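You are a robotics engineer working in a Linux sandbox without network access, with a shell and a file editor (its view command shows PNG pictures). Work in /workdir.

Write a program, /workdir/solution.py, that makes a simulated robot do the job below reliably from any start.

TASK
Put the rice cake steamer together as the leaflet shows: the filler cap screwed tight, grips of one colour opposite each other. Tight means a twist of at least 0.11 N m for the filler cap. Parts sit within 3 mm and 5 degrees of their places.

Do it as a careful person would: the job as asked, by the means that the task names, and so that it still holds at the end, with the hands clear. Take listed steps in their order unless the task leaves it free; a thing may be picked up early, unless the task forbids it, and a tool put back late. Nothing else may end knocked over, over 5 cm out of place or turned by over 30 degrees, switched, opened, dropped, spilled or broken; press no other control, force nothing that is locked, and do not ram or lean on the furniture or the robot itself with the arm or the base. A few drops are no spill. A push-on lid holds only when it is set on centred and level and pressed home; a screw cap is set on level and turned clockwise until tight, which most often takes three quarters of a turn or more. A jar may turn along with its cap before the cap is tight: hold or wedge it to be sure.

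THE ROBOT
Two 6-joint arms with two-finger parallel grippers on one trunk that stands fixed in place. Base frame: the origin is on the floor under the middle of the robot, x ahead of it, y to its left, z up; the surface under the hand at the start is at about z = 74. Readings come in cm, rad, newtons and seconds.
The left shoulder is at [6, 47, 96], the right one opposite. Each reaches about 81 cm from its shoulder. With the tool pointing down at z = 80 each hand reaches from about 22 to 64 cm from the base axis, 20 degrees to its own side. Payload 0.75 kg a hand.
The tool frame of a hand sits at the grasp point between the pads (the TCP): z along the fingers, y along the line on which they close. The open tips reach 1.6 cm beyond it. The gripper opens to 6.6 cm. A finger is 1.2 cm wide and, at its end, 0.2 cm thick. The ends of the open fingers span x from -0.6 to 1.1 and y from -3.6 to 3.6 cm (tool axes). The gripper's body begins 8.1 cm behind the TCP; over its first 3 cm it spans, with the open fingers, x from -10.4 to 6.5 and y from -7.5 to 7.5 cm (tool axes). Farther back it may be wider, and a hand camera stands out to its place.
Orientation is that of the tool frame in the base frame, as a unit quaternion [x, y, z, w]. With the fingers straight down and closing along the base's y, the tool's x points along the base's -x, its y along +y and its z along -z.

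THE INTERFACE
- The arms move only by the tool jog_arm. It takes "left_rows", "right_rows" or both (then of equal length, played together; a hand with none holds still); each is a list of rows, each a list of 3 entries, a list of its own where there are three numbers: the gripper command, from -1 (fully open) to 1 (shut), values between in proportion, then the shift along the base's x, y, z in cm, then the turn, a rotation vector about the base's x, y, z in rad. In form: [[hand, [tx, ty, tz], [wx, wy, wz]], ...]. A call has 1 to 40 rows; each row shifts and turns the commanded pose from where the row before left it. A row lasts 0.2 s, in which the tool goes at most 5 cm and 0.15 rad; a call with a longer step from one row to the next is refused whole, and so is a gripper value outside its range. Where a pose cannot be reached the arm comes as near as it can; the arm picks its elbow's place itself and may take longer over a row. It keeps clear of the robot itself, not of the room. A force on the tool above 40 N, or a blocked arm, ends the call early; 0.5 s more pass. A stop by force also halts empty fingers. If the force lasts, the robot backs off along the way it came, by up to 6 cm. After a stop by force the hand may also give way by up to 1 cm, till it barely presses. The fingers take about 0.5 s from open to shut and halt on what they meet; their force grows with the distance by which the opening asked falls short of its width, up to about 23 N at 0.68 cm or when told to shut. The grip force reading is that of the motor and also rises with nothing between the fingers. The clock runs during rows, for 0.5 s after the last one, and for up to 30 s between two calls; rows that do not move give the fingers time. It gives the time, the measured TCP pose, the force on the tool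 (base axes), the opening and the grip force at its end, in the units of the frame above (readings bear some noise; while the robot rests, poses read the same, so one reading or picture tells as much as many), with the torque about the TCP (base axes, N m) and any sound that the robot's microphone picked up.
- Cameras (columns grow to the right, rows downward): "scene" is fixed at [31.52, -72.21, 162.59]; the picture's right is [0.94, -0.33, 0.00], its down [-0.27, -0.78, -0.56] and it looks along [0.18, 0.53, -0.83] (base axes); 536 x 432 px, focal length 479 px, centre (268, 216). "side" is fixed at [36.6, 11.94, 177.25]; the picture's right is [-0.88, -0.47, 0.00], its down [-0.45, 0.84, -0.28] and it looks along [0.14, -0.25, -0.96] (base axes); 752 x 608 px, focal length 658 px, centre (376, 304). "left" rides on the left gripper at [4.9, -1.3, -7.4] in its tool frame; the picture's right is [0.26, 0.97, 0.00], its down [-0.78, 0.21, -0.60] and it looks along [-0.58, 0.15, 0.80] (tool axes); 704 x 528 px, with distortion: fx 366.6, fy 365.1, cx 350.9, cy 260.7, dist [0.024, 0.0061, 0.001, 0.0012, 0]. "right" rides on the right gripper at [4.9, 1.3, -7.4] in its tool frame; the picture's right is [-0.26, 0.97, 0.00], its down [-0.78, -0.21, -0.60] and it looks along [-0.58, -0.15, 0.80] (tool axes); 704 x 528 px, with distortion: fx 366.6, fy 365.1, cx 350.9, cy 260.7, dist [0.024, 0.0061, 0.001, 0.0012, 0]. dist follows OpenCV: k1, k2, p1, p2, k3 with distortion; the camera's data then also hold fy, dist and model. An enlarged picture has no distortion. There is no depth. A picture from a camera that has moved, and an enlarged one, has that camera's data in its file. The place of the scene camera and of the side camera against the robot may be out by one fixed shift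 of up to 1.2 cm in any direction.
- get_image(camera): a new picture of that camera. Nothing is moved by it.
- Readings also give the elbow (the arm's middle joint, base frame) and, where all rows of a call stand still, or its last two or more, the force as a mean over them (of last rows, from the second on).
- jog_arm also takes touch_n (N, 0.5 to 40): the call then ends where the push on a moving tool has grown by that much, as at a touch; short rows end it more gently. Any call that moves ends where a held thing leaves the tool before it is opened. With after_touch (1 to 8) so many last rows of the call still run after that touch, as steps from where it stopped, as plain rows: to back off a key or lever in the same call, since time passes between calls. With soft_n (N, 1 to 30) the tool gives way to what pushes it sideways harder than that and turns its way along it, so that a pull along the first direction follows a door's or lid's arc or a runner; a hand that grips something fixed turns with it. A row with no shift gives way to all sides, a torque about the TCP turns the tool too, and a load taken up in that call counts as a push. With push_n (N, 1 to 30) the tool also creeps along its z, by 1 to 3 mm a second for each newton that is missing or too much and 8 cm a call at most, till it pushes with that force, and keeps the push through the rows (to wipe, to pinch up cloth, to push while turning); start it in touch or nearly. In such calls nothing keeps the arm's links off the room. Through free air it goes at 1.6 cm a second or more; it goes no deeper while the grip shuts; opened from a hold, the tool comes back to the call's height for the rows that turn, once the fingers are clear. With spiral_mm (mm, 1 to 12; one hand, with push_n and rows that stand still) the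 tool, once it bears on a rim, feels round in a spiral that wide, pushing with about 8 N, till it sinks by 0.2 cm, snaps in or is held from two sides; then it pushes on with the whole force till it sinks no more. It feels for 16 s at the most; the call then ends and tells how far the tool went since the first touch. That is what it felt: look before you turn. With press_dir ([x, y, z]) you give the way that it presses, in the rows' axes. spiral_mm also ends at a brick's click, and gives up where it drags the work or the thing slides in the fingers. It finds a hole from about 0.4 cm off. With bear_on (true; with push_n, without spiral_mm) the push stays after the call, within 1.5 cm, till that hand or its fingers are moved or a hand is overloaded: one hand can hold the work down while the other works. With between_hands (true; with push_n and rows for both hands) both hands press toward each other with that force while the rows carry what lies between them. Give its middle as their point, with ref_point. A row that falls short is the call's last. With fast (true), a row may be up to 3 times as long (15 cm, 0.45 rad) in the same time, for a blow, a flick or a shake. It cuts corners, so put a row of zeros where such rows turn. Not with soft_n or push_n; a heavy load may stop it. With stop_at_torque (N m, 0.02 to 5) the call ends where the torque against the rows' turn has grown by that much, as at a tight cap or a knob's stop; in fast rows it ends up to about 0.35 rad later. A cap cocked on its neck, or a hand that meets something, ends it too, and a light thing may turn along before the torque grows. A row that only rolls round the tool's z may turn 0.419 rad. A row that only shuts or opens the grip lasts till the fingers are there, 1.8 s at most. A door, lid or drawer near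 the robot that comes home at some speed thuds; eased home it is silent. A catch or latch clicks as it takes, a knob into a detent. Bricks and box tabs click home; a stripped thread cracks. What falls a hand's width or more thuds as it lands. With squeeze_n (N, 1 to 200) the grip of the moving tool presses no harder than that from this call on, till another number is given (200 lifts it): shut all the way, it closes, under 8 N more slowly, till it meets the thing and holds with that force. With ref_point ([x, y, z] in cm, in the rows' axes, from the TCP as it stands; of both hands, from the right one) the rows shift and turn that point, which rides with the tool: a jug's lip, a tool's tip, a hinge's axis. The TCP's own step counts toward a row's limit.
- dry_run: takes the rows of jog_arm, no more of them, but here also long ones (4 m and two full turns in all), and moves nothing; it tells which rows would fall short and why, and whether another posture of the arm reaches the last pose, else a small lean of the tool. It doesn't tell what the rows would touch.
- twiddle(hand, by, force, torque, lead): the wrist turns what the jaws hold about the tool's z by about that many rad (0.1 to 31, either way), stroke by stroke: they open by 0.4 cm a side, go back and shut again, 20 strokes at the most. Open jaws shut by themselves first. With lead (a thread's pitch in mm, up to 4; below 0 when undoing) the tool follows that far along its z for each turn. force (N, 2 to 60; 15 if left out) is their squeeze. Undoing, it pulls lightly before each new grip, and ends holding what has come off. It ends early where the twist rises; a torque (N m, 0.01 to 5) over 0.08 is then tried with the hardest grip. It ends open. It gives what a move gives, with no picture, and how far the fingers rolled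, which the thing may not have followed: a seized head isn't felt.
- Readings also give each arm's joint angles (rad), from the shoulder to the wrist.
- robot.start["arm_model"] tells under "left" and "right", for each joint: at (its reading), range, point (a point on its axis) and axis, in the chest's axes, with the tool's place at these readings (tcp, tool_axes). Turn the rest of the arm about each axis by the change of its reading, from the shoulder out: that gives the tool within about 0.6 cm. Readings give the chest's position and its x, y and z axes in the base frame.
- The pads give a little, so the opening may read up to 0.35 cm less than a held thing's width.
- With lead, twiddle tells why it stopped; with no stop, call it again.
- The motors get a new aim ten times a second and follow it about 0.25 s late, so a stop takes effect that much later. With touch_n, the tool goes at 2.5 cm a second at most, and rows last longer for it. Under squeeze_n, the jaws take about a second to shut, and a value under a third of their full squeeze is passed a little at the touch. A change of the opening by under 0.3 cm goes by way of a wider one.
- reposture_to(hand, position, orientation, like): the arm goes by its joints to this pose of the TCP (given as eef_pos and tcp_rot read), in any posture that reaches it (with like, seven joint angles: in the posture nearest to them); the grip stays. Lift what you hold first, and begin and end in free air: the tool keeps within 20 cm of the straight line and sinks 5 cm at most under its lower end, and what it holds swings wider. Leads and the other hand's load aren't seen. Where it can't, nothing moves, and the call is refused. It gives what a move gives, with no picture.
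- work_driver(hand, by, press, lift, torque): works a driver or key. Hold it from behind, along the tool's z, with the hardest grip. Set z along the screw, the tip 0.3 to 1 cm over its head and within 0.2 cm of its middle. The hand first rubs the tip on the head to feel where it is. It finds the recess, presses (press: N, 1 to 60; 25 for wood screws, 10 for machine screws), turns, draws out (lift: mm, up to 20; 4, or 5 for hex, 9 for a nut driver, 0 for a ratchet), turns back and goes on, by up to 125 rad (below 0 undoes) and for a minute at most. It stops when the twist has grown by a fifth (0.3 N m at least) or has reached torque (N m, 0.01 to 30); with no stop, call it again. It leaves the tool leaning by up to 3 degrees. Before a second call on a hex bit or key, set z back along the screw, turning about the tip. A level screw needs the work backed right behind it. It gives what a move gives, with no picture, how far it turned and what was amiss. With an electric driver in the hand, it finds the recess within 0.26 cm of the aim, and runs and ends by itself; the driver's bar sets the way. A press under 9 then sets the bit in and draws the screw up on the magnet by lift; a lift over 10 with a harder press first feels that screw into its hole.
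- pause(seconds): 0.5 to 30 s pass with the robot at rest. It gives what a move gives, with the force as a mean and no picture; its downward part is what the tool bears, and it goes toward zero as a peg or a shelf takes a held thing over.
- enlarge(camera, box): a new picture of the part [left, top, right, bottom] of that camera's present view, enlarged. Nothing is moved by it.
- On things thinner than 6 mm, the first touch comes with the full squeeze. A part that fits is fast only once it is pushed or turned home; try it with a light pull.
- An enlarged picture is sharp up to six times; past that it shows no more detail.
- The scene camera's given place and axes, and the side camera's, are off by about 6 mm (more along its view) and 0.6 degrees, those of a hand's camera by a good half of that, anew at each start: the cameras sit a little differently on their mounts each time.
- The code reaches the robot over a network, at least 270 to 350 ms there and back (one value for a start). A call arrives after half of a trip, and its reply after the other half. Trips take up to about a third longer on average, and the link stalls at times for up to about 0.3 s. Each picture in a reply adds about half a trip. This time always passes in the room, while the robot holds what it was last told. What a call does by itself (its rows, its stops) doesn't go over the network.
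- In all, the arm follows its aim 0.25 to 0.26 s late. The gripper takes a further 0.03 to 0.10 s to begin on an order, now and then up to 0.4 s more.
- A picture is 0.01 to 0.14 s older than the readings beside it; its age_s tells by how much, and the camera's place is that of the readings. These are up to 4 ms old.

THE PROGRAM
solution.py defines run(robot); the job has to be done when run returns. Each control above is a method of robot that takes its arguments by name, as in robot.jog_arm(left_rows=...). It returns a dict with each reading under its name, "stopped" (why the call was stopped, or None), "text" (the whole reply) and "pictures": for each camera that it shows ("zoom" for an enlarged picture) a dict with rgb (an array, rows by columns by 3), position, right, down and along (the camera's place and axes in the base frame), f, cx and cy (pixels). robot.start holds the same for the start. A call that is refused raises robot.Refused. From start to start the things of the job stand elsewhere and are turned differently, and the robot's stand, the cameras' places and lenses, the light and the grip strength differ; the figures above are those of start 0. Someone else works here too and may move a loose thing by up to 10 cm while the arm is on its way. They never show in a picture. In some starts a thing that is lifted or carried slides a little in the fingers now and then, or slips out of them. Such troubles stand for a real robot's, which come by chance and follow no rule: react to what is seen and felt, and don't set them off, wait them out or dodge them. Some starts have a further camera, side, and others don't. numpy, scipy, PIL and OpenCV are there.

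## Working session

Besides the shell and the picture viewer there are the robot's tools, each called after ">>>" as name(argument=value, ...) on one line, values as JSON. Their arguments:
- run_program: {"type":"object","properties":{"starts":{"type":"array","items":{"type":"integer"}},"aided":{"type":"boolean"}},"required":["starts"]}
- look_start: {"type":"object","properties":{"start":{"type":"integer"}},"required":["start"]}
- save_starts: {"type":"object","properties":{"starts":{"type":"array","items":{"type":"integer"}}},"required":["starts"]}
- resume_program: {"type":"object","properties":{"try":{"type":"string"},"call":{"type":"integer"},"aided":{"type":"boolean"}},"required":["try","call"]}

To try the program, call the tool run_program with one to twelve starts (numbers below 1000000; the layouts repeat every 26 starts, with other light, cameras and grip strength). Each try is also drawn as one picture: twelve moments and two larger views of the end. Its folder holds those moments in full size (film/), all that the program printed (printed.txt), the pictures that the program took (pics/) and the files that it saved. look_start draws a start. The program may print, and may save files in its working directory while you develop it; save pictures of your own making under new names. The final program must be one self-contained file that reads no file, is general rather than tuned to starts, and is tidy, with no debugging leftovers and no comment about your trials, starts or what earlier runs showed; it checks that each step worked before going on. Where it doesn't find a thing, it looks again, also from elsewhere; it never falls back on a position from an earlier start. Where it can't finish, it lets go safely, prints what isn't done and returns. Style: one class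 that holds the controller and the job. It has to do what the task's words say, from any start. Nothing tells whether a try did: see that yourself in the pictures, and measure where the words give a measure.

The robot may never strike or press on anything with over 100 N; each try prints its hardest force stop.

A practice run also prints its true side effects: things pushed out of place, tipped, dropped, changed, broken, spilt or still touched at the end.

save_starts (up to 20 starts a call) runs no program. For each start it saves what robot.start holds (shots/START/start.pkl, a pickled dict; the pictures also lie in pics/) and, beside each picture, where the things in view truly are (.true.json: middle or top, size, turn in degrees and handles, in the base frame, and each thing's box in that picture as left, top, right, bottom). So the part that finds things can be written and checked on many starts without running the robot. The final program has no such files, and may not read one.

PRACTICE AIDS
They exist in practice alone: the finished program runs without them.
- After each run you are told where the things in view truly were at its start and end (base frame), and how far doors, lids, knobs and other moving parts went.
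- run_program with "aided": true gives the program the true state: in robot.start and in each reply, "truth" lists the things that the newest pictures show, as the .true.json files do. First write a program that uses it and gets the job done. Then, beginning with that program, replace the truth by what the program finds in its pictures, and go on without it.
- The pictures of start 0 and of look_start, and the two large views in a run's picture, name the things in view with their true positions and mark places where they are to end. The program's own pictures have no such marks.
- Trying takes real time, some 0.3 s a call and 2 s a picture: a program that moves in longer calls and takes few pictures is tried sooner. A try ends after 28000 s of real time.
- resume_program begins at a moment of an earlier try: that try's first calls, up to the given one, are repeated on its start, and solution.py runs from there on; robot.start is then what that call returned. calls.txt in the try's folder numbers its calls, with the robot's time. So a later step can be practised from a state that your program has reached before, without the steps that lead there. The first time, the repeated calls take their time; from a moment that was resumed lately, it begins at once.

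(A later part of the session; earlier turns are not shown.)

View /workdir/tmp/lay.png

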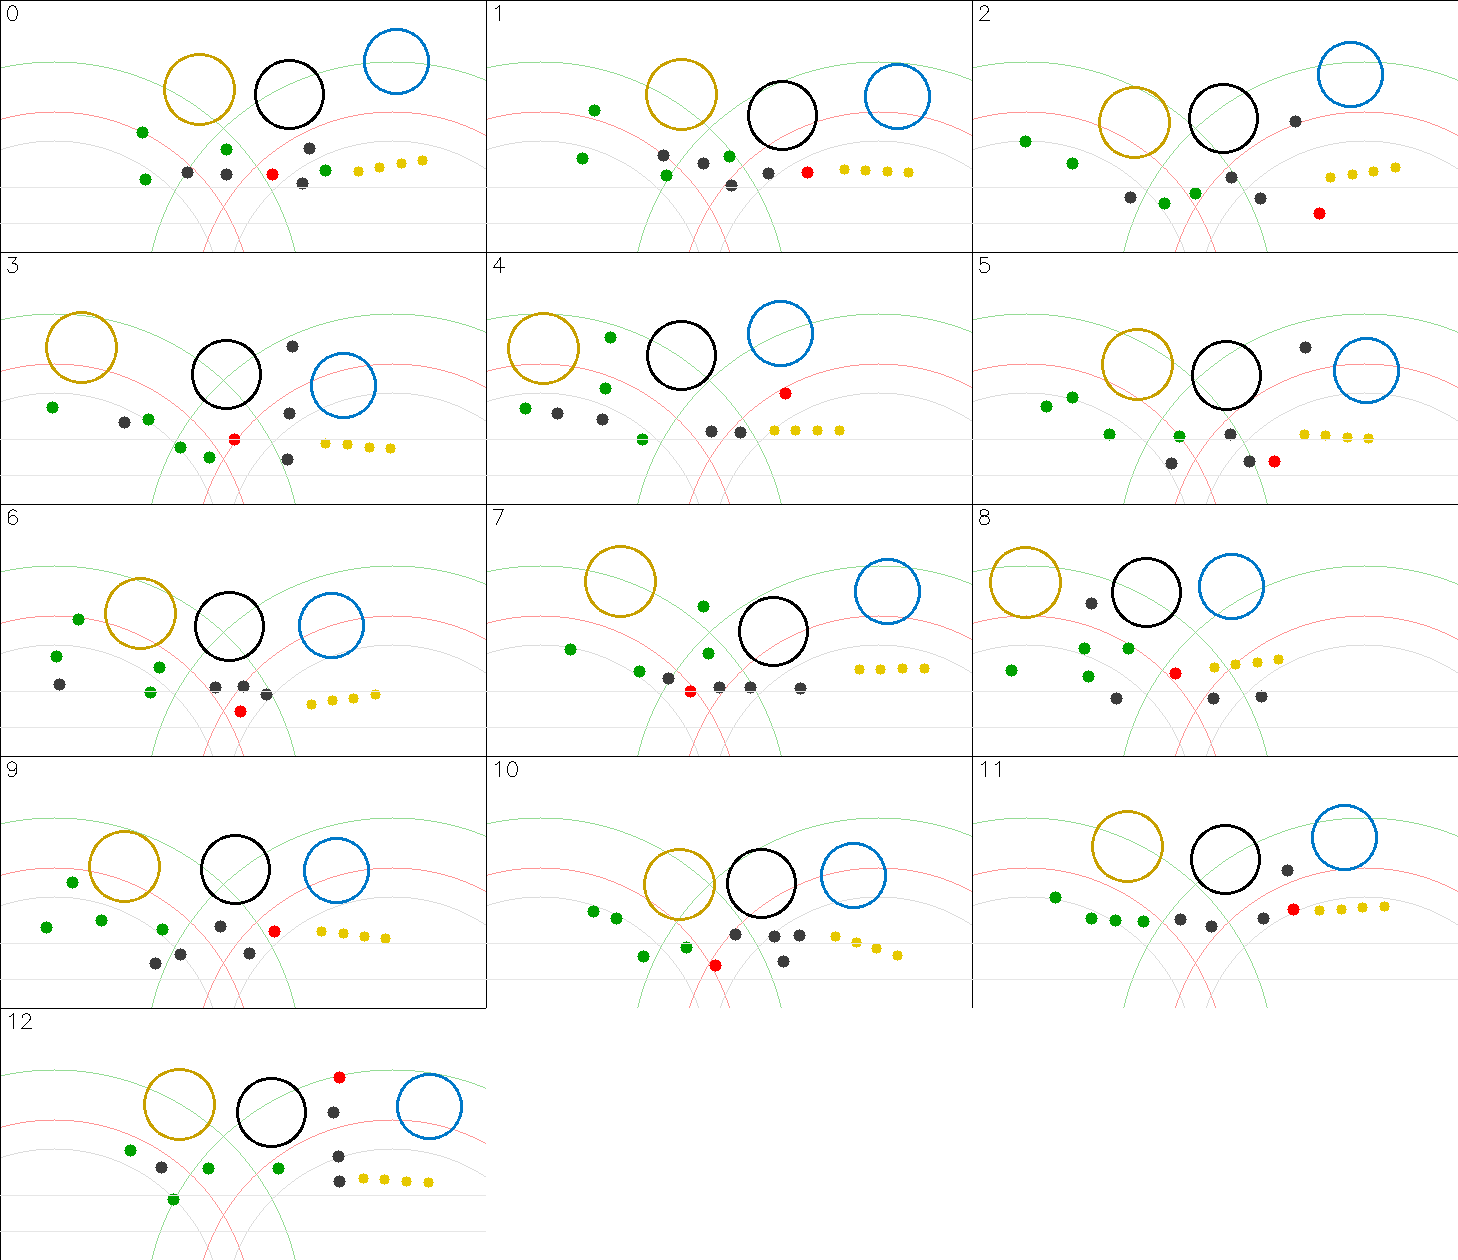

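View /workdir/tmp/m2.png

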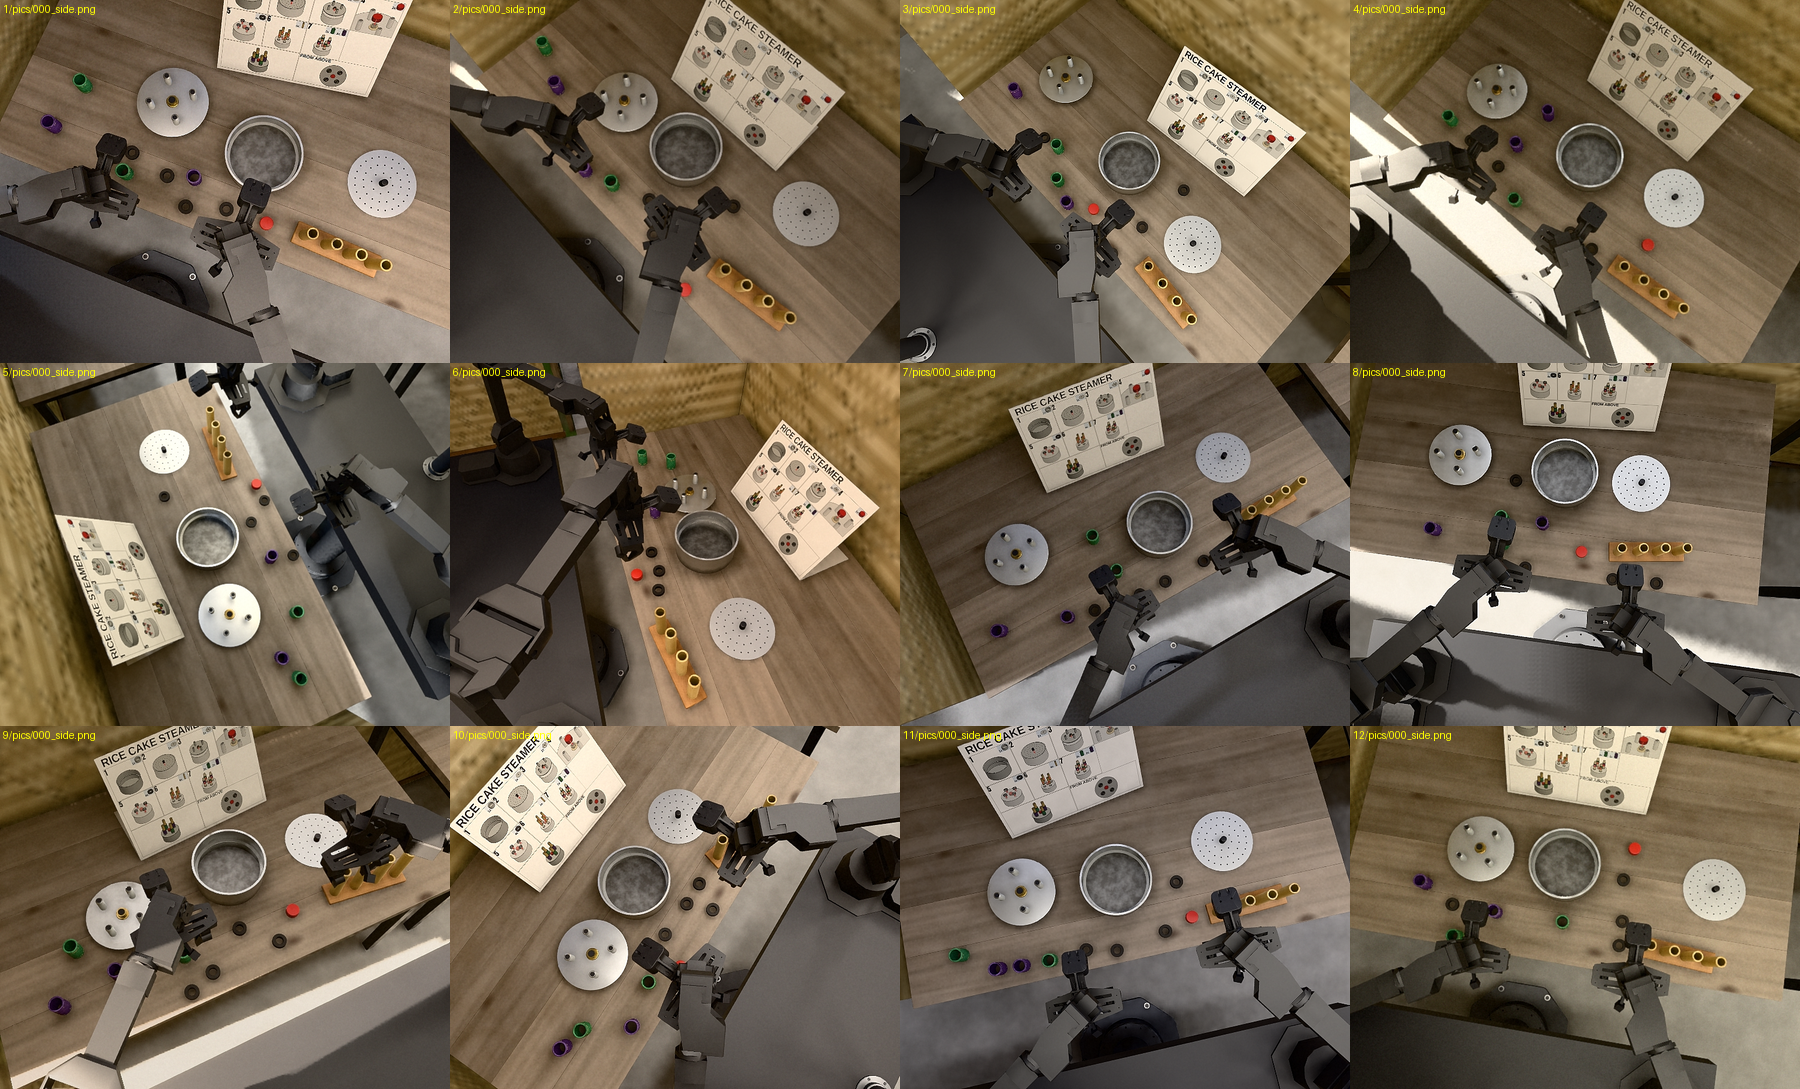

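```bash
cd /workdir; cat start0/pics/000_right.json; echo; mkdir -p src; cat > src/k.py <<'E'
import numpy as np, cv2, pickle, time
from types import SimpleNamespace as Record
from scipy import ndimage, optimize
from scipy.spatial import cKDTree
from scipy.spatial.transform import Rotation
np.set_printoptions(precision=2, suppress=True, linewidth=200)
UP = np.array([0., 0., 1.])
JOINTS = [0, 1, 3, 4, 5, 6]
WRIST_TO_TOOL = np.array([[0., 0., 1.], [0., 1., 0.], [-1., 0., 0.]])
norm = np.linalg.norm
def rot(w):
    return cv2.Rodrigues(np.asarray(w, float))[0]
def rotvec(R):
    return Rotation.from_matrix(R).as_rotvec()
def turn(axis, a):
    c, s = np.cos(a), np.sin(a)
    return np.array([[[1, 0, 0], [0, c, -s], [0, s, c]], [[c, 0, s], [0, 1, 0], [-s, 0, c]], [[c, -s, 0], [s, c, 0], [0, 0, 1]]][axis])
def orient(azimuth, tilt=0., roll=0.):
    return turn(2, azimuth) @ turn(1, np.pi / 2 - tilt) @ WRIST_TO_TOOL @ turn(2, roll)
def make_arm(model, chest):
    point, at = np.array(model['point']) + chest, np.array(model['at'])
    shoulder, elbow, wrist = point[1], point[3], point[5]
    upper, fore = norm(elbow - shoulder), norm(wrist - elbow)
    radial = np.array([np.cos(at[0]), np.sin(at[0]), 0])
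    rise = np.arctan2((elbow - shoulder)[2], (elbow - shoulder) @ radial) + at[1]
    return Record(shoulder=shoulder, upper=upper, fore=fore, rise=rise, hand=norm(np.array(model['tcp']) + chest - wrist), limits=np.array(model['range'])[JOINTS])
def forward(arm, q):
    F = turn(2, q[0])
    elbow = arm.shoulder + arm.upper * F @ [np.cos(arm.rise - q[1]), 0, np.sin(arm.rise - q[1])]
    F = F @ turn(1, q[1] + q[2] - np.pi / 2)
    R = F @ turn(0, q[3]) @ turn(1, q[4]) @ turn(0, q[5]) @ WRIST_TO_TOOL
    return elbow + arm.fore * F[:, 0] + arm.hand * R[:, 2], R
def inverse(arm, p, R):
    w = p - arm.hand * R[:, 2] - arm.shoulder
    d = min(norm(w), arm.upper + arm.fore - 1e-3)
    pitch = np.arctan2(w[2], np.hypot(w[0], w[1]))
    a = pitch + np.arccos((d * d + arm.upper ** 2 - arm.fore ** 2) / (2 * d * arm.upper))
    b = pitch - np.arccos((d * d + arm.fore ** 2 - arm.upper ** 2) / (2 * d * arm.fore))
    q1, q2 = np.arctan2(w[1], w[0]), arm.rise - a
    M = (turn(2, q1) @ turn(1, -b)).T @ R @ WRIST_TO_TOOL.T
    return np.array([q1, q2, np.pi / 2 - b - q2, np.arctan2(M[1, 0], -M[2, 0]), np.arccos(np.clip(M[0, 0], -1, 1)), np.arctan2(M[0, 1], M[0, 2])])
E
cat > t1.py <<'E'
exec(open('src/k.py').read())
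for run in('005_start3','005_start4'):
  L=pickle.load(open(f'runs/{run}/log.pkl','rb')); st=L[0][1]
  for h in('left','right'):
    arm=make_arm(st['arm_model'][h],np.array(st['chest position'])); print(arm.shoulder,arm.upper,arm.fore,arm.rise,arm.hand)
    E=[]
    for tag,r in L:
        if h+'_eef_pos' not in r: continue
        q=np.array(r[h+'_joint angles'])[JOINTS]; p,R=forward(arm,q)
        E.append(np.r_[p-r[h+'_eef_pos'],1e3*rotvec(R@Rotation.from_quat(r[h+'_tcp_rot']).as_matrix().T),np.abs(inverse(arm,p,R)-q).max()])
    print(np.mean(E,0),np.std(E,0))
    q=np.array(st['arm_model'][h]['at'])[JOINTS]; p,R=forward(arm,q); c=st['pictures'][h]
    print(p-np.array(st['arm_model'][h]['tcp'])-st['chest position'],1e3*(q-np.array(st[h+'_joint angles'])[JOINTS]),(c['position']-p)@R,np.round(np.array([c['right'],c['down'],c['along']])@R,4).tolist())
print({k:v for k,v in c.items() if k!='rgb'})
t=time.time()
for i in range(1000): inverse(arm,*forward(arm,q))
print(time.time()-t)
E
python t1.py
```

```text
{"position": [30.07, -21.57, 115.15], "right": [0.2547, 0.9669, -0.0087], "down": [0.7823, -0.2007, 0.5897], "along": [0.5684, -0.157, -0.8075], "f": 366.6, "cx": 350.9, "cy": 260.7, "fy": 365.1, "dist": [0.024, 0.0061, 0.001, 0.0012, 0], "model": "radial", "age_s": 0.028}
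[ 6.01 47.01 96.01] 30.580539563585212 30.001068314311738 2.151284752729533 19.97211556145217
[-19.76   7.94  -2.74  30.44   0.92 197.41   0.  ] [  2.1   12.61  10.62  24.08   1.08 820.18   0.  ]
[-11.33  56.92   2.61] [ 0.1   0.26  0.   -0.17 -0.83 -0.42] [ -6.39 -58.43  -4.14] [[0.256, 0.9664, -0.025], [-0.7753, 0.1898, -0.6024], [-0.5773, 0.1736, 0.7978]]
[  6.01 -46.99  96.01] 30.588602452547583 29.99701818514634 1.3749139023344399 19.971301910491462
[ 0.01  0.    0.02 -0.42  0.44  0.8   0.  ] [0.02 0.02 0.04 0.67 1.46 0.81 0.  ]
[-0.01 -0.    0.  ] [0.44 0.05 1.32 0.62 0.74 0.7 ] [ 4.91  1.35 -7.39] [[-0.2567, 0.9665, -0.0002], [-0.7751, -0.206, -0.5974], [-0.5774, -0.1532, 0.8019]]
[ 6.01 47.   96.01] 30.58478216368395 29.99345928698455 1.6219212784544463 19.98086584710483
[ -6.55   4.24   0.85  19.08   0.72 101.42   0.  ] [  0.89  11.68   3.38  18.28   1.35 821.1    0.  ]
[-5.69 44.92  1.32] [-0.12  0.67 -0.31  0.7   0.83  0.48] [ -0.71 -46.23  -5.88] [[0.2539, 0.9672, -0.0093], [-0.7741, 0.1974, -0.6015], [-0.5799, 0.16, 0.7988]]
[  6.01 -47.    96.01] 30.5875628319747 29.99639311650652 1.375013556436789 19.972005407569867
[-0.01 -0.01  0.   -0.07  0.83  0.77  0.  ] [0.03 0.03 0.04 0.8  1.42 1.03 0.  ]
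[-0.01 -0.01  0.01] [-0.71 -1.01 -1.15 -0.52  0.42  0.25] [ 4.77  1.3  -7.4 ] [[-0.2573, 0.9663, -0.0001], [-0.7737, -0.2061, -0.5992], [-0.579, -0.1541, 0.8006]]
{'position': array([ 30.34,  -3.77, 109.28]), 'right': array([ 0.26,  0.97, -0.01]), 'down': array([ 0.78, -0.2 ,  0.6 ]), 'along': array([ 0.57, -0.16, -0.8 ]), 'f': 366.6, 'cx': 350.9, 'cy': 260.7, 'fy': 365.1, 'dist': array([0.02, 0.01, 0.  , 0.  , 0.  ]), 'model': 'radial', 'age_s': 0.025}
0.06923413276672363
```

```bash
cd /workdir; python - <<'E'
import pickle,numpy as np
s=pickle.load(open('shots/3/start.pkl','rb')); print(s['arm_model']['left']); print(s['left_joint angles'])
E
python - <<'E'
import re
s=open('/workdir/src/k.py').read()
s=s.replace("""    point, at = np.array(model['point']) + chest, np.array(model['at'])
""","""    side = np.sign(model['axis'][0][2])
    sign = np.array([side, 1, 1, side, 1, side])
    point, at = np.array(model['point']) + chest, np.array(model['at'])[JOINTS] * sign
""").replace("Record(shoulder","Record(sign=sign, shoulder")
open('/workdir/src/k.py','w').write(s)
s=open('/workdir/t1.py').read().replace("[JOINTS];","[JOINTS]*arm.sign;").replace("'_joint angles'])[JOINTS]),","'_joint angles'])[JOINTS]*arm.sign),")
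open('/workdir/t1.py','w').write(s)
E
python t1.py
```

```text
{'at': [1.0561, 0.30526, 0.0, 1.15, -0.00017, 1.70117, 1.05558], 'range': [[-3.05433, 3.05433], [-1.81514, 1.22173], [0.0, 0.0], [0.03491, 3.10669], [-3.05433, 3.05433], [-1.8326, 2.19911], [-3.05433, 3.05433]], 'point': [[6.0, 47.0, -4.8], [6.0, 47.0, 0.0], [6.0, 47.0, 0.0], [13.23, 34.21, 26.82], [23.01, 16.91, 29.13], [27.9, 8.27, 30.28], [27.83, 8.4, 19.81]], 'axis': [[0.0, 0.0, -1.0], [0.8705, 0.4922, 0.0], [0.0, 0.0, 0.0], [0.8705, 0.4922, 0.0], [-0.4889, 0.8647, -0.1153], [0.8705, 0.4922, 0.0002], [0.0072, -0.013, 0.9999]], 'slides': [False, False, False, False, False, False, False], 'tcp': [27.77, 8.53, 10.31], 'tool_axes': [[-1.0, -0.0003, 0.0064], [-0.0002, 0.9999, 0.013], [-0.0064, 0.013, -0.9999]]}
[1.056, 0.305, 0.0, 1.15, 0.0, 1.702, 1.056]
[ 6.01 47.01 96.01] 30.580539563585212 30.001068314311738 1.3749015527228683 19.97211556145217
[-0.    0.01  0.01 -0.11  0.92 -0.89  0.  ] [0.02 0.03 0.03 1.12 1.14 0.76 0.  ]
[-0.01  0.   -0.  ] [-0.1   0.26  0.    0.17 -0.83  0.42] [ 4.92 -1.36 -7.44] [[0.2568, 0.9665, 0.0001], [-0.7751, 0.2061, -0.5972], [-0.5772, 0.1533, 0.802]]
[  6.01 -46.99  96.01] 30.588602452547583 29.99701818514634 1.3749139023344399 19.971301910491462
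[ 0.01  0.    0.02 -0.42  0.44  0.8   0.  ] [0.02 0.02 0.04 0.67 1.46 0.81 0.  ]
[-0.01 -0.    0.  ] [0.44 0.05 1.32 0.62 0.74 0.7 ] [ 4.91  1.35 -7.39] [[-0.2567, 0.9665, -0.0002], [-0.7751, -0.206, -0.5974], [-0.5774, -0.1532, 0.8019]]
[ 6.01 47.   96.01] 30.58478216368395 29.99345928698455 1.3746037264718078 19.98086584710483
[ 0.    0.    0.01 -0.25  0.76 -0.69  0.  ] [0.02 0.03 0.03 0.9  1.33 1.07 0.  ]
[-0.01 -0.   -0.  ] [ 0.12  0.67 -0.31 -0.7   0.83 -0.48] [ 4.92 -1.24 -7.42] [[0.2564, 0.9666, 0.0017], [-0.7736, 0.2062, -0.5992], [-0.5795, 0.1524, 0.8006]]
[  6.01 -47.    96.01] 30.5875628319747 29.99639311650652 1.375013556436789 19.972005407569867
[-0.01 -0.01  0.   -0.07  0.83  0.77  0.  ] [0.03 0.03 0.04 0.8  1.42 1.03 0.  ]
[-0.01 -0.01  0.01] [-0.71 -1.01 -1.15 -0.52  0.42  0.25] [ 4.77  1.3  -7.4 ] [[-0.2573, 0.9663, -0.0001], [-0.7737, -0.2061, -0.5992], [-0.579, -0.1541, 0.8006]]
{'position': array([ 30.34,  -3.77, 109.28]), 'right': array([ 0.26,  0.97, -0.01]), 'down': array([ 0.78, -0.2 ,  0.6 ]), 'along': array([ 0.57, -0.16, -0.8 ]), 'f': 366.6, 'cx': 350.9, 'cy': 260.7, 'fy': 365.1, 'dist': array([0.02, 0.01, 0.  , 0.  , 0.  ]), 'model': 'radial', 'age_s': 0.025}
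0.08465838432312012
```

```bash
cd /workdir; cat > src/x1.py <<'E'
def run(robot):
    st=robot.start; log=[('start',st)]; rng=np.random.default_rng(1); h='right'
    arm=make_arm(st['arm_model'][h],np.array(st['chest position']))
    g=np.array([t for t in st['truth'] if t['name']=='splash guard'][0]['centre'])
    cmd=[np.array(st[h+'_eef_pos']),Rotation.from_quat(st[h+'_tcp_rot']).as_matrix()]
    def go(p,R):
        d=p-cmd[0]; w=rotvec(R@cmd[1].T); n=int(max(2,np.ceil(norm(d)/2.),np.ceil(norm(w)/.08)))
        s=np.diff((1-np.cos(np.linspace(0,np.pi,n+1)))/2)
        r=robot.jog_arm(right_rows=[[-1,list(d*k),list(w*k)] for k in s]+[[-1,[0,0,0],[0,0,0]]]); cmd[:]=p,R
        r.pop('truth',0); log.append((('move',p,R),r)); return r
    def pic():
        r=robot.get_image(camera=h); log.append((('pic',),r))
    az=np.arctan2(*(g-arm.shoulder)[1::-1]); u=np.array([np.cos(az),np.sin(az),0]); v=np.cross(UP,u)
    go(np.array([36,-35,104.]),orient(.3))
    go(g-8*u+24*UP,orient(az))
    for k in range(14):
        while 1:
            tilt=np.radians(rng.choice([0,0,10,20,30])); R=orient(az+rng.uniform(-.2,.2),tilt,rng.uniform(-1.2,1.2)*(1 if tilt<.2 else .5))
            p=g+u*rng.uniform(-6,2)+v*rng.uniform(-3,3); p[2]=rng.uniform(90.5,98)
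            if norm(p+UP-arm.hand*R[:,2]-arm.shoulder)<57.5: break
        go(p,R); pic()
        if k==0:
            log.append((('pause',),robot.pause(seconds=.5))); pic()
        for j in range(4):
            d=rng.normal(size=3)*[.6,.6,.6]*rng.choice([.4,1,2])
            if j==0: d=-2.5*UP
            pp=cmd[0]+d; pp[2]=max(pp[2],88.5)
            if norm(pp-arm.hand*R[:,2]-arm.shoulder)>58.5: continue
            go(pp,R)
            if j in(0,3) and k%2==0: pic()
    pickle.dump(log,open('log.pkl','wb'))
E
cat src/k.py src/x1.py > solution.py
```

```text
(no output)
```

>>> run_program(starts=[3,6,9], aided=true)

```text
start 3: the program ran to its end; ended at 152 s after 102 calls; force stops 0; side effects: none; picture: runs/008_start3/film.png
truly, at the start (base frame, cm): steamer pot middle [58.1, -1.0, 78.2], turned 115.0 degrees; splash guard middle [54.9, -33.3, 75.3], turned 5.0 degrees; steamer lid middle [65.4, 39.4, 76.9], turned 76.0 degrees; rubber seal middle [34.3, -17.8, 74.6], turned 74.0 degrees; bamboo tube middle [38.9, -28.5, 81.2], turned -95.0 degrees; woven grip middle [34.9, 3.9, 76.7], turned 154.0 degrees; rubber seal middle [65.7, -19.2, 74.6], turned 79.0 degrees; bamboo tube middle [38.4, -34.5, 81.2], turned -95.0 degrees; woven grip middle [37.8, 11.9, 76.7], turned -122.0 degrees; rubber seal middle [47.1, -18.4, 74.6], turned 175.0 degrees; bamboo tube middle [37.8, -40.5, 81.2], turned -95.0 degrees; woven grip middle [48.7, 47.4, 76.7], turned -26.0 degrees; rubber seal middle [44.7, 27.4, 74.6], turned 112.0 degrees; bamboo tube middle [37.3, -46.5, 81.2], turned -95.0 degrees; woven grip middle [45.5, 20.8, 76.7], turned 41.0 degrees; filler cap middle [39.8, -3.2, 74.9], turned -36.0 degrees
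truly, at the end (base frame, cm): steamer pot middle [58.1, -1.0, 78.2], turned 115.0 degrees; splash guard middle [54.9, -33.3, 75.3], turned 5.0 degrees; steamer lid middle [65.4, 39.4, 76.9], turned 76.0 degrees; rubber seal middle [34.3, -17.8, 74.6], turned 74.0 degrees; bamboo tube middle [38.9, -28.5, 81.2], turned -95.0 degrees; woven grip middle [34.9, 3.9, 76.7], turned 154.0 degrees; rubber seal middle [65.7, -19.2, 74.6], turned 79.0 degrees; bamboo tube middle [38.4, -34.5, 81.2], turned -95.0 degrees; woven grip middle [37.8, 11.9, 76.7], turned -122.0 degrees; rubber seal middle [47.1, -18.4, 74.6], turned 175.0 degrees; bamboo tube middle [37.8, -40.5, 81.2], turned -95.0 degrees; woven grip middle [48.7, 47.4, 76.7], turned -26.0 degrees; rubber seal middle [44.7, 27.4, 74.6], turned 112.0 degrees; bamboo tube middle [37.3, -46.5, 81.2], turned -95.0 degrees; woven grip middle [45.5, 20.8, 76.7], turned 41.0 degrees; filler cap middle [39.8, -3.2, 74.9], turned -36.0 degrees

start 6: the program ran to its end; ended at 139 s after 102 calls; force stops 0; side effects: none; picture: runs/008_start6/film.png
truly, at the start (base frame, cm): steamer pot middle [57.9, -1.8, 78.2], turned 102.0 degrees; splash guard middle [58.2, -30.2, 75.3], turned 138.0 degrees; steamer lid middle [61.5, 23.1, 76.9], turned 4.0 degrees; rubber seal middle [41.9, 45.4, 74.6], turned -169.0 degrees; bamboo tube middle [36.4, -24.4, 81.2], turned -82.0 degrees; woven grip middle [39.6, 20.2, 76.7], turned 43.0 degrees; rubber seal middle [41.0, 2.1, 74.6], turned -155.0 degrees; bamboo tube middle [37.3, -30.4, 81.2], turned -82.0 degrees; woven grip middle [59.8, 40.3, 76.7], turned -103.0 degrees; rubber seal middle [39.2, -11.9, 74.6], turned 89.0 degrees; bamboo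 tube middle [38.1, -36.3, 81.2], turned -82.0 degrees; woven grip middle [46.7, 17.6, 76.7], turned -56.0 degrees; rubber seal middle [41.3, -5.5, 74.6], turned -100.0 degrees; bamboo tube middle [39.0, -42.3, 81.2], turned -82.0 degrees; woven grip middle [49.7, 46.2, 76.7], turned -163.0 degrees; filler cap middle [34.3, -4.9, 74.9], turned 6.0 degrees
truly, at the end (base frame, cm): steamer pot middle [57.9, -1.8, 78.2], turned 102.0 degrees; splash guard middle [58.2, -30.2, 75.3], turned 138.0 degrees; steamer lid middle [61.5, 23.1, 76.9], turned 4.0 degrees; rubber seal middle [41.9, 45.4, 74.6], turned -169.0 degrees; bamboo tube middle [36.4, -24.4, 81.2], turned -82.0 degrees; woven grip middle [39.6, 20.2, 76.7], turned 43.0 degrees; rubber seal middle [41.0, 2.1, 74.6], turned -155.0 degrees; bamboo tube middle [37.3, -30.4, 81.2], turned -82.0 degrees; woven grip middle [59.8, 40.3, 76.7], turned -103.0 degrees; rubber seal middle [39.2, -11.9, 74.6], turned 89.0 degrees; bamboo tube middle [38.1, -36.3, 81.2], turned -82.0 degrees; woven grip middle [46.7, 17.6, 76.7], turned -56.0 degrees; rubber seal middle [41.3, -5.5, 74.6], turned -100.0 degrees; bamboo tube middle [39.0, -42.3, 81.2], turned -82.0 degrees; woven grip middle [49.7, 46.2, 76.7], turned -163.0 degrees; filler cap middle [34.3, -4.9, 74.9], turned 6.0 degrees

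start 9: the program ran to its end; ended at 138 s after 102 calls; force stops 0; side effects: none; picture: runs/008_start9/film.png
truly, at the start (base frame, cm): steamer pot middle [60.5, -3.5, 78.2], turned 78.0 degrees; splash guard middle [60.2, -31.5, 75.3], turned 77.0 degrees; steamer lid middle [61.2, 27.4, 76.9], turned -91.0 degrees; rubber seal middle [36.9, 11.9, 74.6], turned 171.0 degrees; bamboo tube middle [43.3, -27.3, 81.2], turned -97.0 degrees; woven grip middle [46.3, 33.8, 76.7], turned -91.0 degrees; rubber seal middle [34.5, 18.8, 74.6], turned -1.0 degrees; bamboo tube middle [42.6, -33.3, 81.2], turned -97.0 degrees; woven grip middle [43.8, 16.9, 76.7], turned 29.0 degrees; rubber seal middle [37.2, -7.2, 74.6], turned -94.0 degrees; bamboo tube middle [41.9, -39.2, 81.2], turned -97.0 degrees; woven grip middle [44.3, 49.1, 76.7], turned 46.0 degrees; rubber seal middle [44.7, 0.7, 74.6], turned -23.0 degrees; bamboo tube middle [41.2, -45.2, 81.2], turned -97.0 degrees; woven grip middle [56.8, 41.9, 76.7], turned -155.0 degrees; filler cap middle [43.2, -14.3, 74.9], turned -24.0 degrees
truly, at the end (base frame, cm): steamer pot middle [60.5, -3.5, 78.2], turned 78.0 degrees; splash guard middle [60.2, -31.5, 75.3], turned 77.0 degrees; steamer lid middle [61.2, 27.4, 76.9], turned -91.0 degrees; rubber seal middle [36.9, 11.9, 74.6], turned 171.0 degrees; bamboo tube middle [43.3, -27.3, 81.2], turned -97.0 degrees; woven grip middle [46.3, 33.8, 76.7], turned -91.0 degrees; rubber seal middle [34.5, 18.8, 74.6], turned -1.0 degrees; bamboo tube middle [42.6, -33.3, 81.2], turned -97.0 degrees; woven grip middle [43.8, 16.9, 76.7], turned 29.0 degrees; rubber seal middle [37.2, -7.2, 74.6], turned -94.0 degrees; bamboo tube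 middle [41.9, -39.2, 81.2], turned -97.0 degrees; woven grip middle [44.3, 49.1, 76.7], turned 46.0 degrees; rubber seal middle [44.7, 0.7, 74.6], turned -23.0 degrees; bamboo tube middle [41.2, -45.2, 81.2], turned -97.0 degrees; woven grip middle [56.8, 41.9, 76.7], turned -155.0 degrees; filler cap middle [43.2, -14.3, 74.9], turned -24.0 degrees
```

```bash
cd /workdir; cat > an5.py <<'E'
exec(open('src/k.py').read())
import sys
def load(run):
    L=pickle.load(open(run+'/log.pkl','rb')); st=L[0][1]; h='right'
    arm=make_arm(st['arm_model'][h],np.array(st['chest position'])); D=[]
    for tag,r in L[1:]:
        if tag[0]=='move': D.append((inverse(arm,tag[1],tag[2]),np.array(r[h+'_joint angles'])[JOINTS],np.array(r[h+'_contact_force']),tag[1],tag[2]))
    return arm,D
if __name__=='__main__':
    arm,D=load('runs/008_start3')
    for i in range(1,50):
        print('dcmd',np.round(1e3*(D[i][0]-D[i-1][0])).astype(int),'\tdq',np.round(1e3*(D[i][1]-D[i-1][1])).astype(int),'\tslack',np.round(1e3*(D[i][0]-D[i][1]),1))
E
python an5.py
```

```text
dcmd [-107  364 -302    0  -62  -80] 	dq [-103  337 -285    0  -68  -87] 	slack [  2.   10.5  -9.1 -12.   -4.8  10. ]
dcmd [  -36   254  -194    40  -230 -1081] 	dq [  -37   270  -216    44  -202 -1081] 	slack [  3.3  -5.7  12.5 -16.  -32.5   9.5]
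dcmd [  0  22  49   1 -71  -3] 	dq [  0  21  40   2 -66  -5] 	slack [  3.3  -4.8  21.6 -16.7 -37.4  11.4]
dcmd [ -1   6 -33   0  27   0] 	dq [ -2   9 -25   0  21  -2] 	slack [  4.3  -7.7  13.5 -17.  -31.5  13.5]
dcmd [-2 -4  1  0  3 -2] 	dq [-3  2  0  0  3 -2] 	slack [  5.2 -13.3  14.7 -16.7 -31.9  13.4]
dcmd [ -4   4  10   1 -13  -4] 	dq [-2  0  0  1 -7 -1] 	slack [  3.6  -9.6  24.6 -16.8 -38.4  10. ]
dcmd [ 102  -61 -119  -42  350  523] 	dq [ 98 -35 -83 -43 316 522] 	slack [  7.2 -35.4 -11.9 -16.   -4.1  11.1]
dcmd [  0  11  65   0 -77   0] 	dq [  0  -2  43   0 -63   0] 	slack [  7.2 -22.   10.4 -16.  -17.8  11.1]
dcmd [ 9 10 -7  0 -3  9] 	dq [ 7  0  2  0 -2  7] 	slack [  9.7 -12.3   1.5 -16.  -18.6  13.5]
dcmd [ 25   6 -23   0  17  25] 	dq [ 26   0 -18   1  11  26] 	slack [  8.7  -6.5  -3.2 -17.  -12.7  12.6]
dcmd [ -7 -10  15   0  -5  -7] 	dq [-4  0 -1  0  0 -4] 	slack [  6.1 -16.4  12.8 -17.  -17.8   9.9]
dcmd [ -51 -177  326   20 -323  650] 	dq [ -49 -168  337   18 -333  644] 	slack [  3.7 -24.9   1.7 -14.5  -7.7  16. ]
dcmd [  0  27  46   1 -74  -2] 	dq [  0  -1  52   0 -76  -1] 	slack [  3.7   3.4  -3.9 -13.6  -5.3  15.2]
dcmd [ 18  27 -56  -4  29  20] 	dq [ 13  19 -40  -2  16  15] 	slack [  8.8  11.4 -19.9 -15.6   7.3  20.5]
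dcmd [ -4   2 -10   1   8  -4] 	dq [  1   3 -14   0  11   0] 	slack [  4.   10.1 -16.  -14.9   4.8  16.5]
dcmd [ 7 -5  9 -1 -3  7] 	dq [ 2  0  0 -2  1  5] 	slack [  8.5   4.7  -7.3 -14.2   0.4  18.5]
dcmd [  -21    32  -201   -40   169 -1183] 	dq [  -19    40  -220   -34   201 -1172] 	slack [  6.1  -2.9  11.7 -20.1 -31.3   7.4]
dcmd [  0  18  56  -1 -75   2] 	dq [  0  18  45  -2 -70  -7] 	slack [  6.1  -2.8  23.1 -18.8 -35.8  16.2]
dcmd [ 20 -72  62  -4  10  21] 	dq [ 17 -32  53  -4   7  15] 	slack [  9.1 -42.7  32.3 -18.4 -32.6  22.1]
dcmd [-18 -28  12   4  16 -20] 	dq [-14 -27  14   0  14 -14] 	slack [  4.8 -44.1  30.5 -14.8 -30.9  16.3]
dcmd [-3  9 -1  1 -8 -3] 	dq [-3  0  0  2  0 -3] 	slack [  4.5 -35.4  29.6 -16.3 -38.7  16. ]
dcmd [ -75  109 -185   43   76  332] 	dq [ -75   71 -154   47   60  328] 	slack [  4.9   2.6  -1.6 -20.8 -22.9  19.6]
dcmd [  0  17  58   1 -75  -2] 	dq [  0  14  47   0 -74   2] 	slack [  4.9   5.4   9.2 -20.2 -23.5  16. ]
dcmd [ 11   0 -19  -2  19  12] 	dq [ 3  4 -9  0 11  7] 	slack [ 12.8   1.4  -1.1 -22.4 -15.5  20.9]
dcmd [-1  2 -2  0 -1 -1] 	dq [ 0  1 -1  0  0  0] 	slack [ 12.1   2.8  -1.8 -22.3 -16.1  20.1]
dcmd [-61  25 -35  11  12 -63] 	dq [-54  26 -37   9  15 -56] 	slack [  5.5   1.9  -0.2 -20.2 -19.5  12.6]
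dcmd [ 137   -9  -18  -29  199 1099] 	dq [ 136    0  -10  -39  178 1098] 	slack [  6.7  -7.3  -8.1 -10.    2.   13.8]
dcmd [  0  19  55   0 -73   0] 	dq [  2   0  50   0 -71   0] 	slack [  4.7  11.2  -3.4 -10.   -0.2  13.8]
dcmd [11 -7 13  0 -6 11] 	dq [ 7  0 16  0 -7  7] 	slack [  8.4   4.1  -6.8 -10.    1.3  17.5]
dcmd [ 2 -5  9  0 -5  2] 	dq [ 2  0 10  0 -5  1] 	slack [  8.2  -0.6  -7.5 -10.    1.7  18.3]
dcmd [  0   9  14   0 -23   0] 	dq [  2   0  14   0 -23   0] 	slack [  6.2   8.9  -7.6 -10.    1.3  18.4]
dcmd [ -29   -7  -27   -9 -140  -80] 	dq [ -27    0  -24   -3 -133  -71] 	slack [  4.6   1.5 -10.1 -16.   -6.2   9.7]
dcmd [  0  24  46   0 -71   1] 	dq [  0  16  35  -2 -69  -4] 	slack [  4.6   9.7   1.2 -14.3  -7.7  14.4]
dcmd [ 24 -28  82  -5 -54  27] 	dq [ 25   0  92  -5 -62  27] 	slack [  3.5 -18.2  -8.3 -14.4   0.   14.1]
dcmd [ 3  0  4 -1 -3  3] 	dq [ 0  0  2  0 -1  1] 	slack [  6.7 -18.2  -6.8 -15.1  -2.4  16.6]
dcmd [ -3  10   1   1 -11  -3] 	dq [  0   0   0   0 -11   0] 	slack [  3.4  -7.9  -5.9 -14.5  -2.6  13.2]
dcmd [ -77 -346  513  117 -511 -461] 	dq [ -80 -333  499  141 -492 -490] 	slack [  6.7 -21.3   7.6 -38.5 -22.   42.7]
dcmd [  0  47  34  18 -80 -20] 	dq [ -2  12  33  21 -75 -26] 	slack [  8.7  13.2   8.7 -41.6 -27.   48.7]
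dcmd [ 3 -2  0 -4  2  7] 	dq [0 2 0 2 0 0] 	slack [ 11.9   9.1   8.9 -47.9 -25.5  55.4]
dcmd [ 19  -8  26 -19 -20  33] 	dq [ 19   0  25 -16 -19  31] 	slack [ 11.8   1.5   9.8 -50.5 -26.2  57. ]
dcmd [ -5 -71  20  -5  51   2] 	dq [ -2 -53  21 -10  43   7] 	slack [  9.  -16.6   8.5 -45.4 -17.8  52.4]
dcmd [  29  427 -864  -93  957 1360] 	dq [  42  395 -835 -143  931 1407] 	slack [ -3.6  15.3 -20.1   5.    8.5   5.6]
dcmd [  0  18  54   0 -72   0] 	dq [  0  19  39   0 -65   2] 	slack [-3.6 14.4 -4.9  5.   1.1  3.6]
dcmd [  40   54 -102    0   48   40] 	dq [ 37  56 -91   0  42  40] 	slack [ -1.   12.9 -16.2   5.    6.9   3.2]
dcmd [ 0 -4  4  0 -1  0] 	dq [ 2  2 -2  0  0  1] 	slack [-3.3  7.  -9.7  5.   6.3  1.9]
dcmd [  2   8  20   0 -28   2] 	dq [  0   3  18   0 -26   0] 	slack [-1.3 12.4 -8.2  5.   4.4  3.9]
dcmd [ -88 -457  598  -49 -663 -859] 	dq [ -89 -422  588  -30 -649 -869] 	slack [ -0.1 -22.3   1.5 -13.7  -9.7  14.4]
dcmd [  0  31  47  -5 -78   7] 	dq [ -2  -2  52   0 -77   0] 	slack [  1.9  10.7  -3.3 -18.8 -10.9  20.9]
dcmd [-15 -48  62  12 -15 -23] 	dq [-18 -23  60  18 -18 -29] 	slack [  4.4 -13.9  -1.3 -24.4  -7.9  26.8]
```

```bash
cd /workdir; cat > an6.py <<'E'
from an5 import *
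def levers(arm,q):
    F=turn(2,q[0]); e=arm.shoulder+arm.upper*F@[np.cos(arm.rise-q[1]),0,np.sin(arm.rise-q[1])]
    F2=F@turn(1,q[1]+q[2]-np.pi/2); w=e+arm.fore*F2[:,0]; F4=F2@turn(0,q[3]); R=F4@turn(1,q[4])@turn(0,q[5])@WRIST_TO_TOOL
    A=[UP,F[:,1],F[:,1],F2[:,0],F4[:,1],R[:,2]]; P=[arm.shoulder,arm.shoulder,e,w,w,w]
    M=[(1,.8,(arm.shoulder+e)/2+.2*(e-arm.shoulder)),(2,.8,(e+w)/2),(5,.9,w+8*R[:,2]-1.*R[:,0])]
    return np.array([sum(m*np.cross(c-P[j],-UP)@A[j] for k,m,c in M if k>=j) for j in range(6)])*.0981
for run in('008_start3','008_start6','008_start9'):
    arm,D=load('runs/'+run); Q=np.array([d[1] for d in D]); T=np.array([levers(arm,q) for q in Q])
    def sim(x,mode):
        out=[]; q=Q[0].copy(); dR=rot(x[3:6])
        for i in range(1,len(D)):
            p0,R0,p1,R1=D[i-1][3],D[i-1][4],D[i][3],D[i][4]; w=rotvec(R1@R0.T); q=Q[i-1].copy()
            n=4 if norm(w)>.01 else 1
            for s in np.arange(1,n+1)/n:
                t=T[i-1]*(1-s)+T[i]*s
                c=inverse(arm,p0+s*(p1-p0)+x[:3],rot(w*s)@R0@dR)+x[12:18]*t
                hh=np.abs(x[6:12]+(x[18:24]*np.abs(t) if mode else 0))
                q=np.clip(q,c-hh,c+hh)
            out.append(q-Q[i])
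        return np.array(out)*1e3
    for mode in(0,1):
        x0=np.r_[np.zeros(6),.003,.018,.01,.003,.004,.003,np.zeros(12)]
        r=optimize.least_squares(lambda x:np.r_[sim(x,mode).ravel(),x[12:]*30],x0,loss='soft_l1',x_scale=np.r_[1,1,1,[.01]*21],max_nfev=25); x=r.x; E=sim(x,mode)
        print(run,mode,'dp',x[:3],'dR',1e3*x[3:6],'h',1e3*x[6:12],'sag',1e3*x[12:18],'hl',1e3*x[18:],'\n   rms',np.sqrt((E**2).mean(0)),'med',np.median(np.abs(E),0))
    print(T.mean(0),T.std(0))
    if run[-1]=='3': print(np.c_[E,1e3*np.diff(Q,axis=0)][:45].round(0).astype(int))
E
time python an6.py
```

```text
008_start3 0 dp [-0.01 -0.03  0.65] dR [-14.4  -11.04  -3.21] h [ 2.54 18.49  8.35  2.55  3.16  3.14] sag [  0.     2.83   1.46  11.39  24.58 -19.4 ] hl [0. 0. 0. 0. 0. 0.] 
   rms [1.66 2.21 4.72 2.12 3.81 2.42] med [0.95 1.   3.27 0.71 2.91 1.  ]
008_start3 1 dp [-0.01 -0.03  0.66] dR [-14.42 -11.21  -3.17] h [ 2.55  8.73 61.46  1.6   2.77  3.17] sag [ -0.     2.97   1.56  19.5   22.69 -24.21] hl [  0.     1.36 -13.81  22.34   3.23  -0.88] 
   rms [1.66 2.12 4.69 2.07 3.78 2.42] med [1.   1.2  2.8  0.69 3.   1.  ]
[ 0.    7.67  3.81 -0.03  0.16 -0.  ] [0.   0.85 0.09 0.05 0.12 0.01]
[[   -3     1    -1     1     6     1  -103   337  -285     0   -68   -87]
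 [   -1    -1     4    -4     5    -3   -37   270  -216    44  -202 -1081]
 [   -1    -2    -1    -2    -1    -3     0    21    40     2   -66    -5]
 [    0    -4     7     0    -1     0    -2     9   -25     0    21    -2]
 [    0    -2     0     0    -2     0    -3     2     0     0     3    -2]
 [   -1     0     2    -1    -2    -4    -2     0     0     1    -7    -1]
 [   -3     5   -13     4    12    -4    98   -35   -83   -43   316   522]
 [    0     2    -5     0     3     0     0    -2    43     0   -63     0]
 [   -1     0    -2     0     2    -3     7     0     2     0    -2     7]
 [   -2     0    -1    -1     2    -4    26     0   -18     1    11    26]
 [    1     0     1     0     0     0    -4     0    -1     0     0    -4]
 [    0     1    -1     3     1    -4   -49  -168   337    18  -333   644]
 [    0     1    -5     1     4     0     0    -1    52     0   -76    -1]
 [    0    -1    -3     2     9     0    13    19   -40    -2    16    15]
 [   -1    -2     1     0     6     0     1     3   -14     0    11     0]
 [    0     0     0     2     2    -2     2     0     0    -2     1     5]
 [    1     1     1     1    -1    -6   -19    40  -220   -34   201 -1172]
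 [    0     0     0     2     1     1     0    18    45    -2   -70    -7]
 [   -2    -3     8     3    -3     0    17   -32    53    -4     7    15]
 [   -1    -4     6     0    -1     1   -14   -27    14     0    14   -14]
 [   -1     0     5    -1    -2     1    -3     0     0     2     0    -3]
 [   -1     4    -6    -5    -1     0   -75    71  -154    47    60   328]
 [   -1     5    -7     0     5    -2     0    14    47     0   -74     2]
 [    2     1    -3     0     6     0     3     4    -9     0    11     7]
 [    1     2    -4     0     5     0     0     1    -1     0     0     0]
 [    0     3    -3    -5     4    -1   -54    26   -37     9    15   -56]
 [   -1     0     9    -1    -2     1   136     0   -10   -39   178  1098]
 [   -2     0    -1     0     1     0     2     0    50     0   -71     0]
 [    1     0    -5     0     3     4     7     0    16     0    -7     7]
 [    1     0    -6     0     3     5     2     0    10     0    -5     1]
 [   -1     0    -5     0     2     5     2     0    14     0   -23     0]
 [    2     0     8    -1    -2    -1   -27     0   -24    -3  -133   -71]
 [    0    -2     5     2    -4     3     0    16    35    -2   -69    -4]
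 [   -4     0    -6     2     3    -4    25     0    92    -5   -62    27]
 [    0     0    -2     0     1    -1     0     0     2     0    -1     1]
 [    0     0     0     0     1     0     0     0     0     0   -11     0]
 [    0    -1     1    -3     0     1   -80  -333   499   141  -492  -490]
 [    2    -1     2     1    -5     0    -2    12    33    21   -75   -26]
 [    0    -2     2    -2    -4     0     0     2     0     2     0     0]
 [    0     0     3    -1    -5    -1    19     0    25   -16   -19    31]
 [    2     1     1     0    -4     0    -2   -53    21   -10    43     7]
 [    1     2     2    -2    -1     2    42   395  -835  -143   931  1407]
 [    0     0     1     0    -3     0     0    19    39     0   -65     2]
 [   -2    -1     9     0    -4     0    37    56   -91     0    42    40]
 [   -2    -2     2     0     0    -1     2     2    -2     0     0     1]]
008_start6 0 dp [-0.11 -0.09  1.06] dR [-15.16 -13.66  -2.88] h [ 2.63 22.44  8.51  2.44  4.11  4.47] sag [ 0.    4.03  0.29  0.84  2.73 46.11] hl [0. 0. 0. 0. 0. 0.] 
   rms [1.43 2.27 4.52 2.85 3.64 3.32] med [0.78 1.36 2.1  0.67 1.67 1.29]
008_start6 1 dp [-0.09 -0.08  1.04] dR [-15.15 -13.63  -2.76] h [ 2.58 11.33 40.38  2.62  3.68  4.73] sag [-0.    4.01  0.67  2.4   1.65 42.56] hl [ -0.     1.46  -8.23  -4.64   3.17 -65.56] 
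   rms [1.43 2.21 4.44 2.85 3.65 3.28] med [0.76 1.15 2.11 0.72 1.77 1.27]
[ 0.    8.2   3.86 -0.03  0.19 -0.  ] [0.   0.96 0.1  0.06 0.12 0.01]
008_start9 0 dp [-0.15  0.01  0.89] dR [-16.23 -15.35   0.36] h [ 2.55 22.25  7.09  3.51  3.71  5.32] sag [  0.     3.83   0.23   4.55   4.11 298.16] hl [0. 0. 0. 0. 0. 0.] 
   rms [1.27 1.61 2.55 2.41 2.6  3.14] med [0.87 1.09 1.51 0.77 1.81 1.59]
008_start9 1 dp [-0.14  0.02  0.86] dR [-16.45 -14.93   0.46] h [ 2.56  9.24 -6.63  1.22  4.2   5.42] sag [  0.     3.81   0.22  -5.24   5.38 319.79] hl [ -0.     1.58   3.51  37.58  -2.26 -14.42] 
   rms [1.3  1.44 2.5  2.66 2.58 3.13] med [0.86 0.78 1.51 0.69 1.66 1.66]
[ 0.    8.29  3.91 -0.03  0.24 -0.  ] [0.   0.79 0.09 0.05 0.13 0.01]
real	0m33.116s
user	0m37.852s
sys	0m0.134s
```

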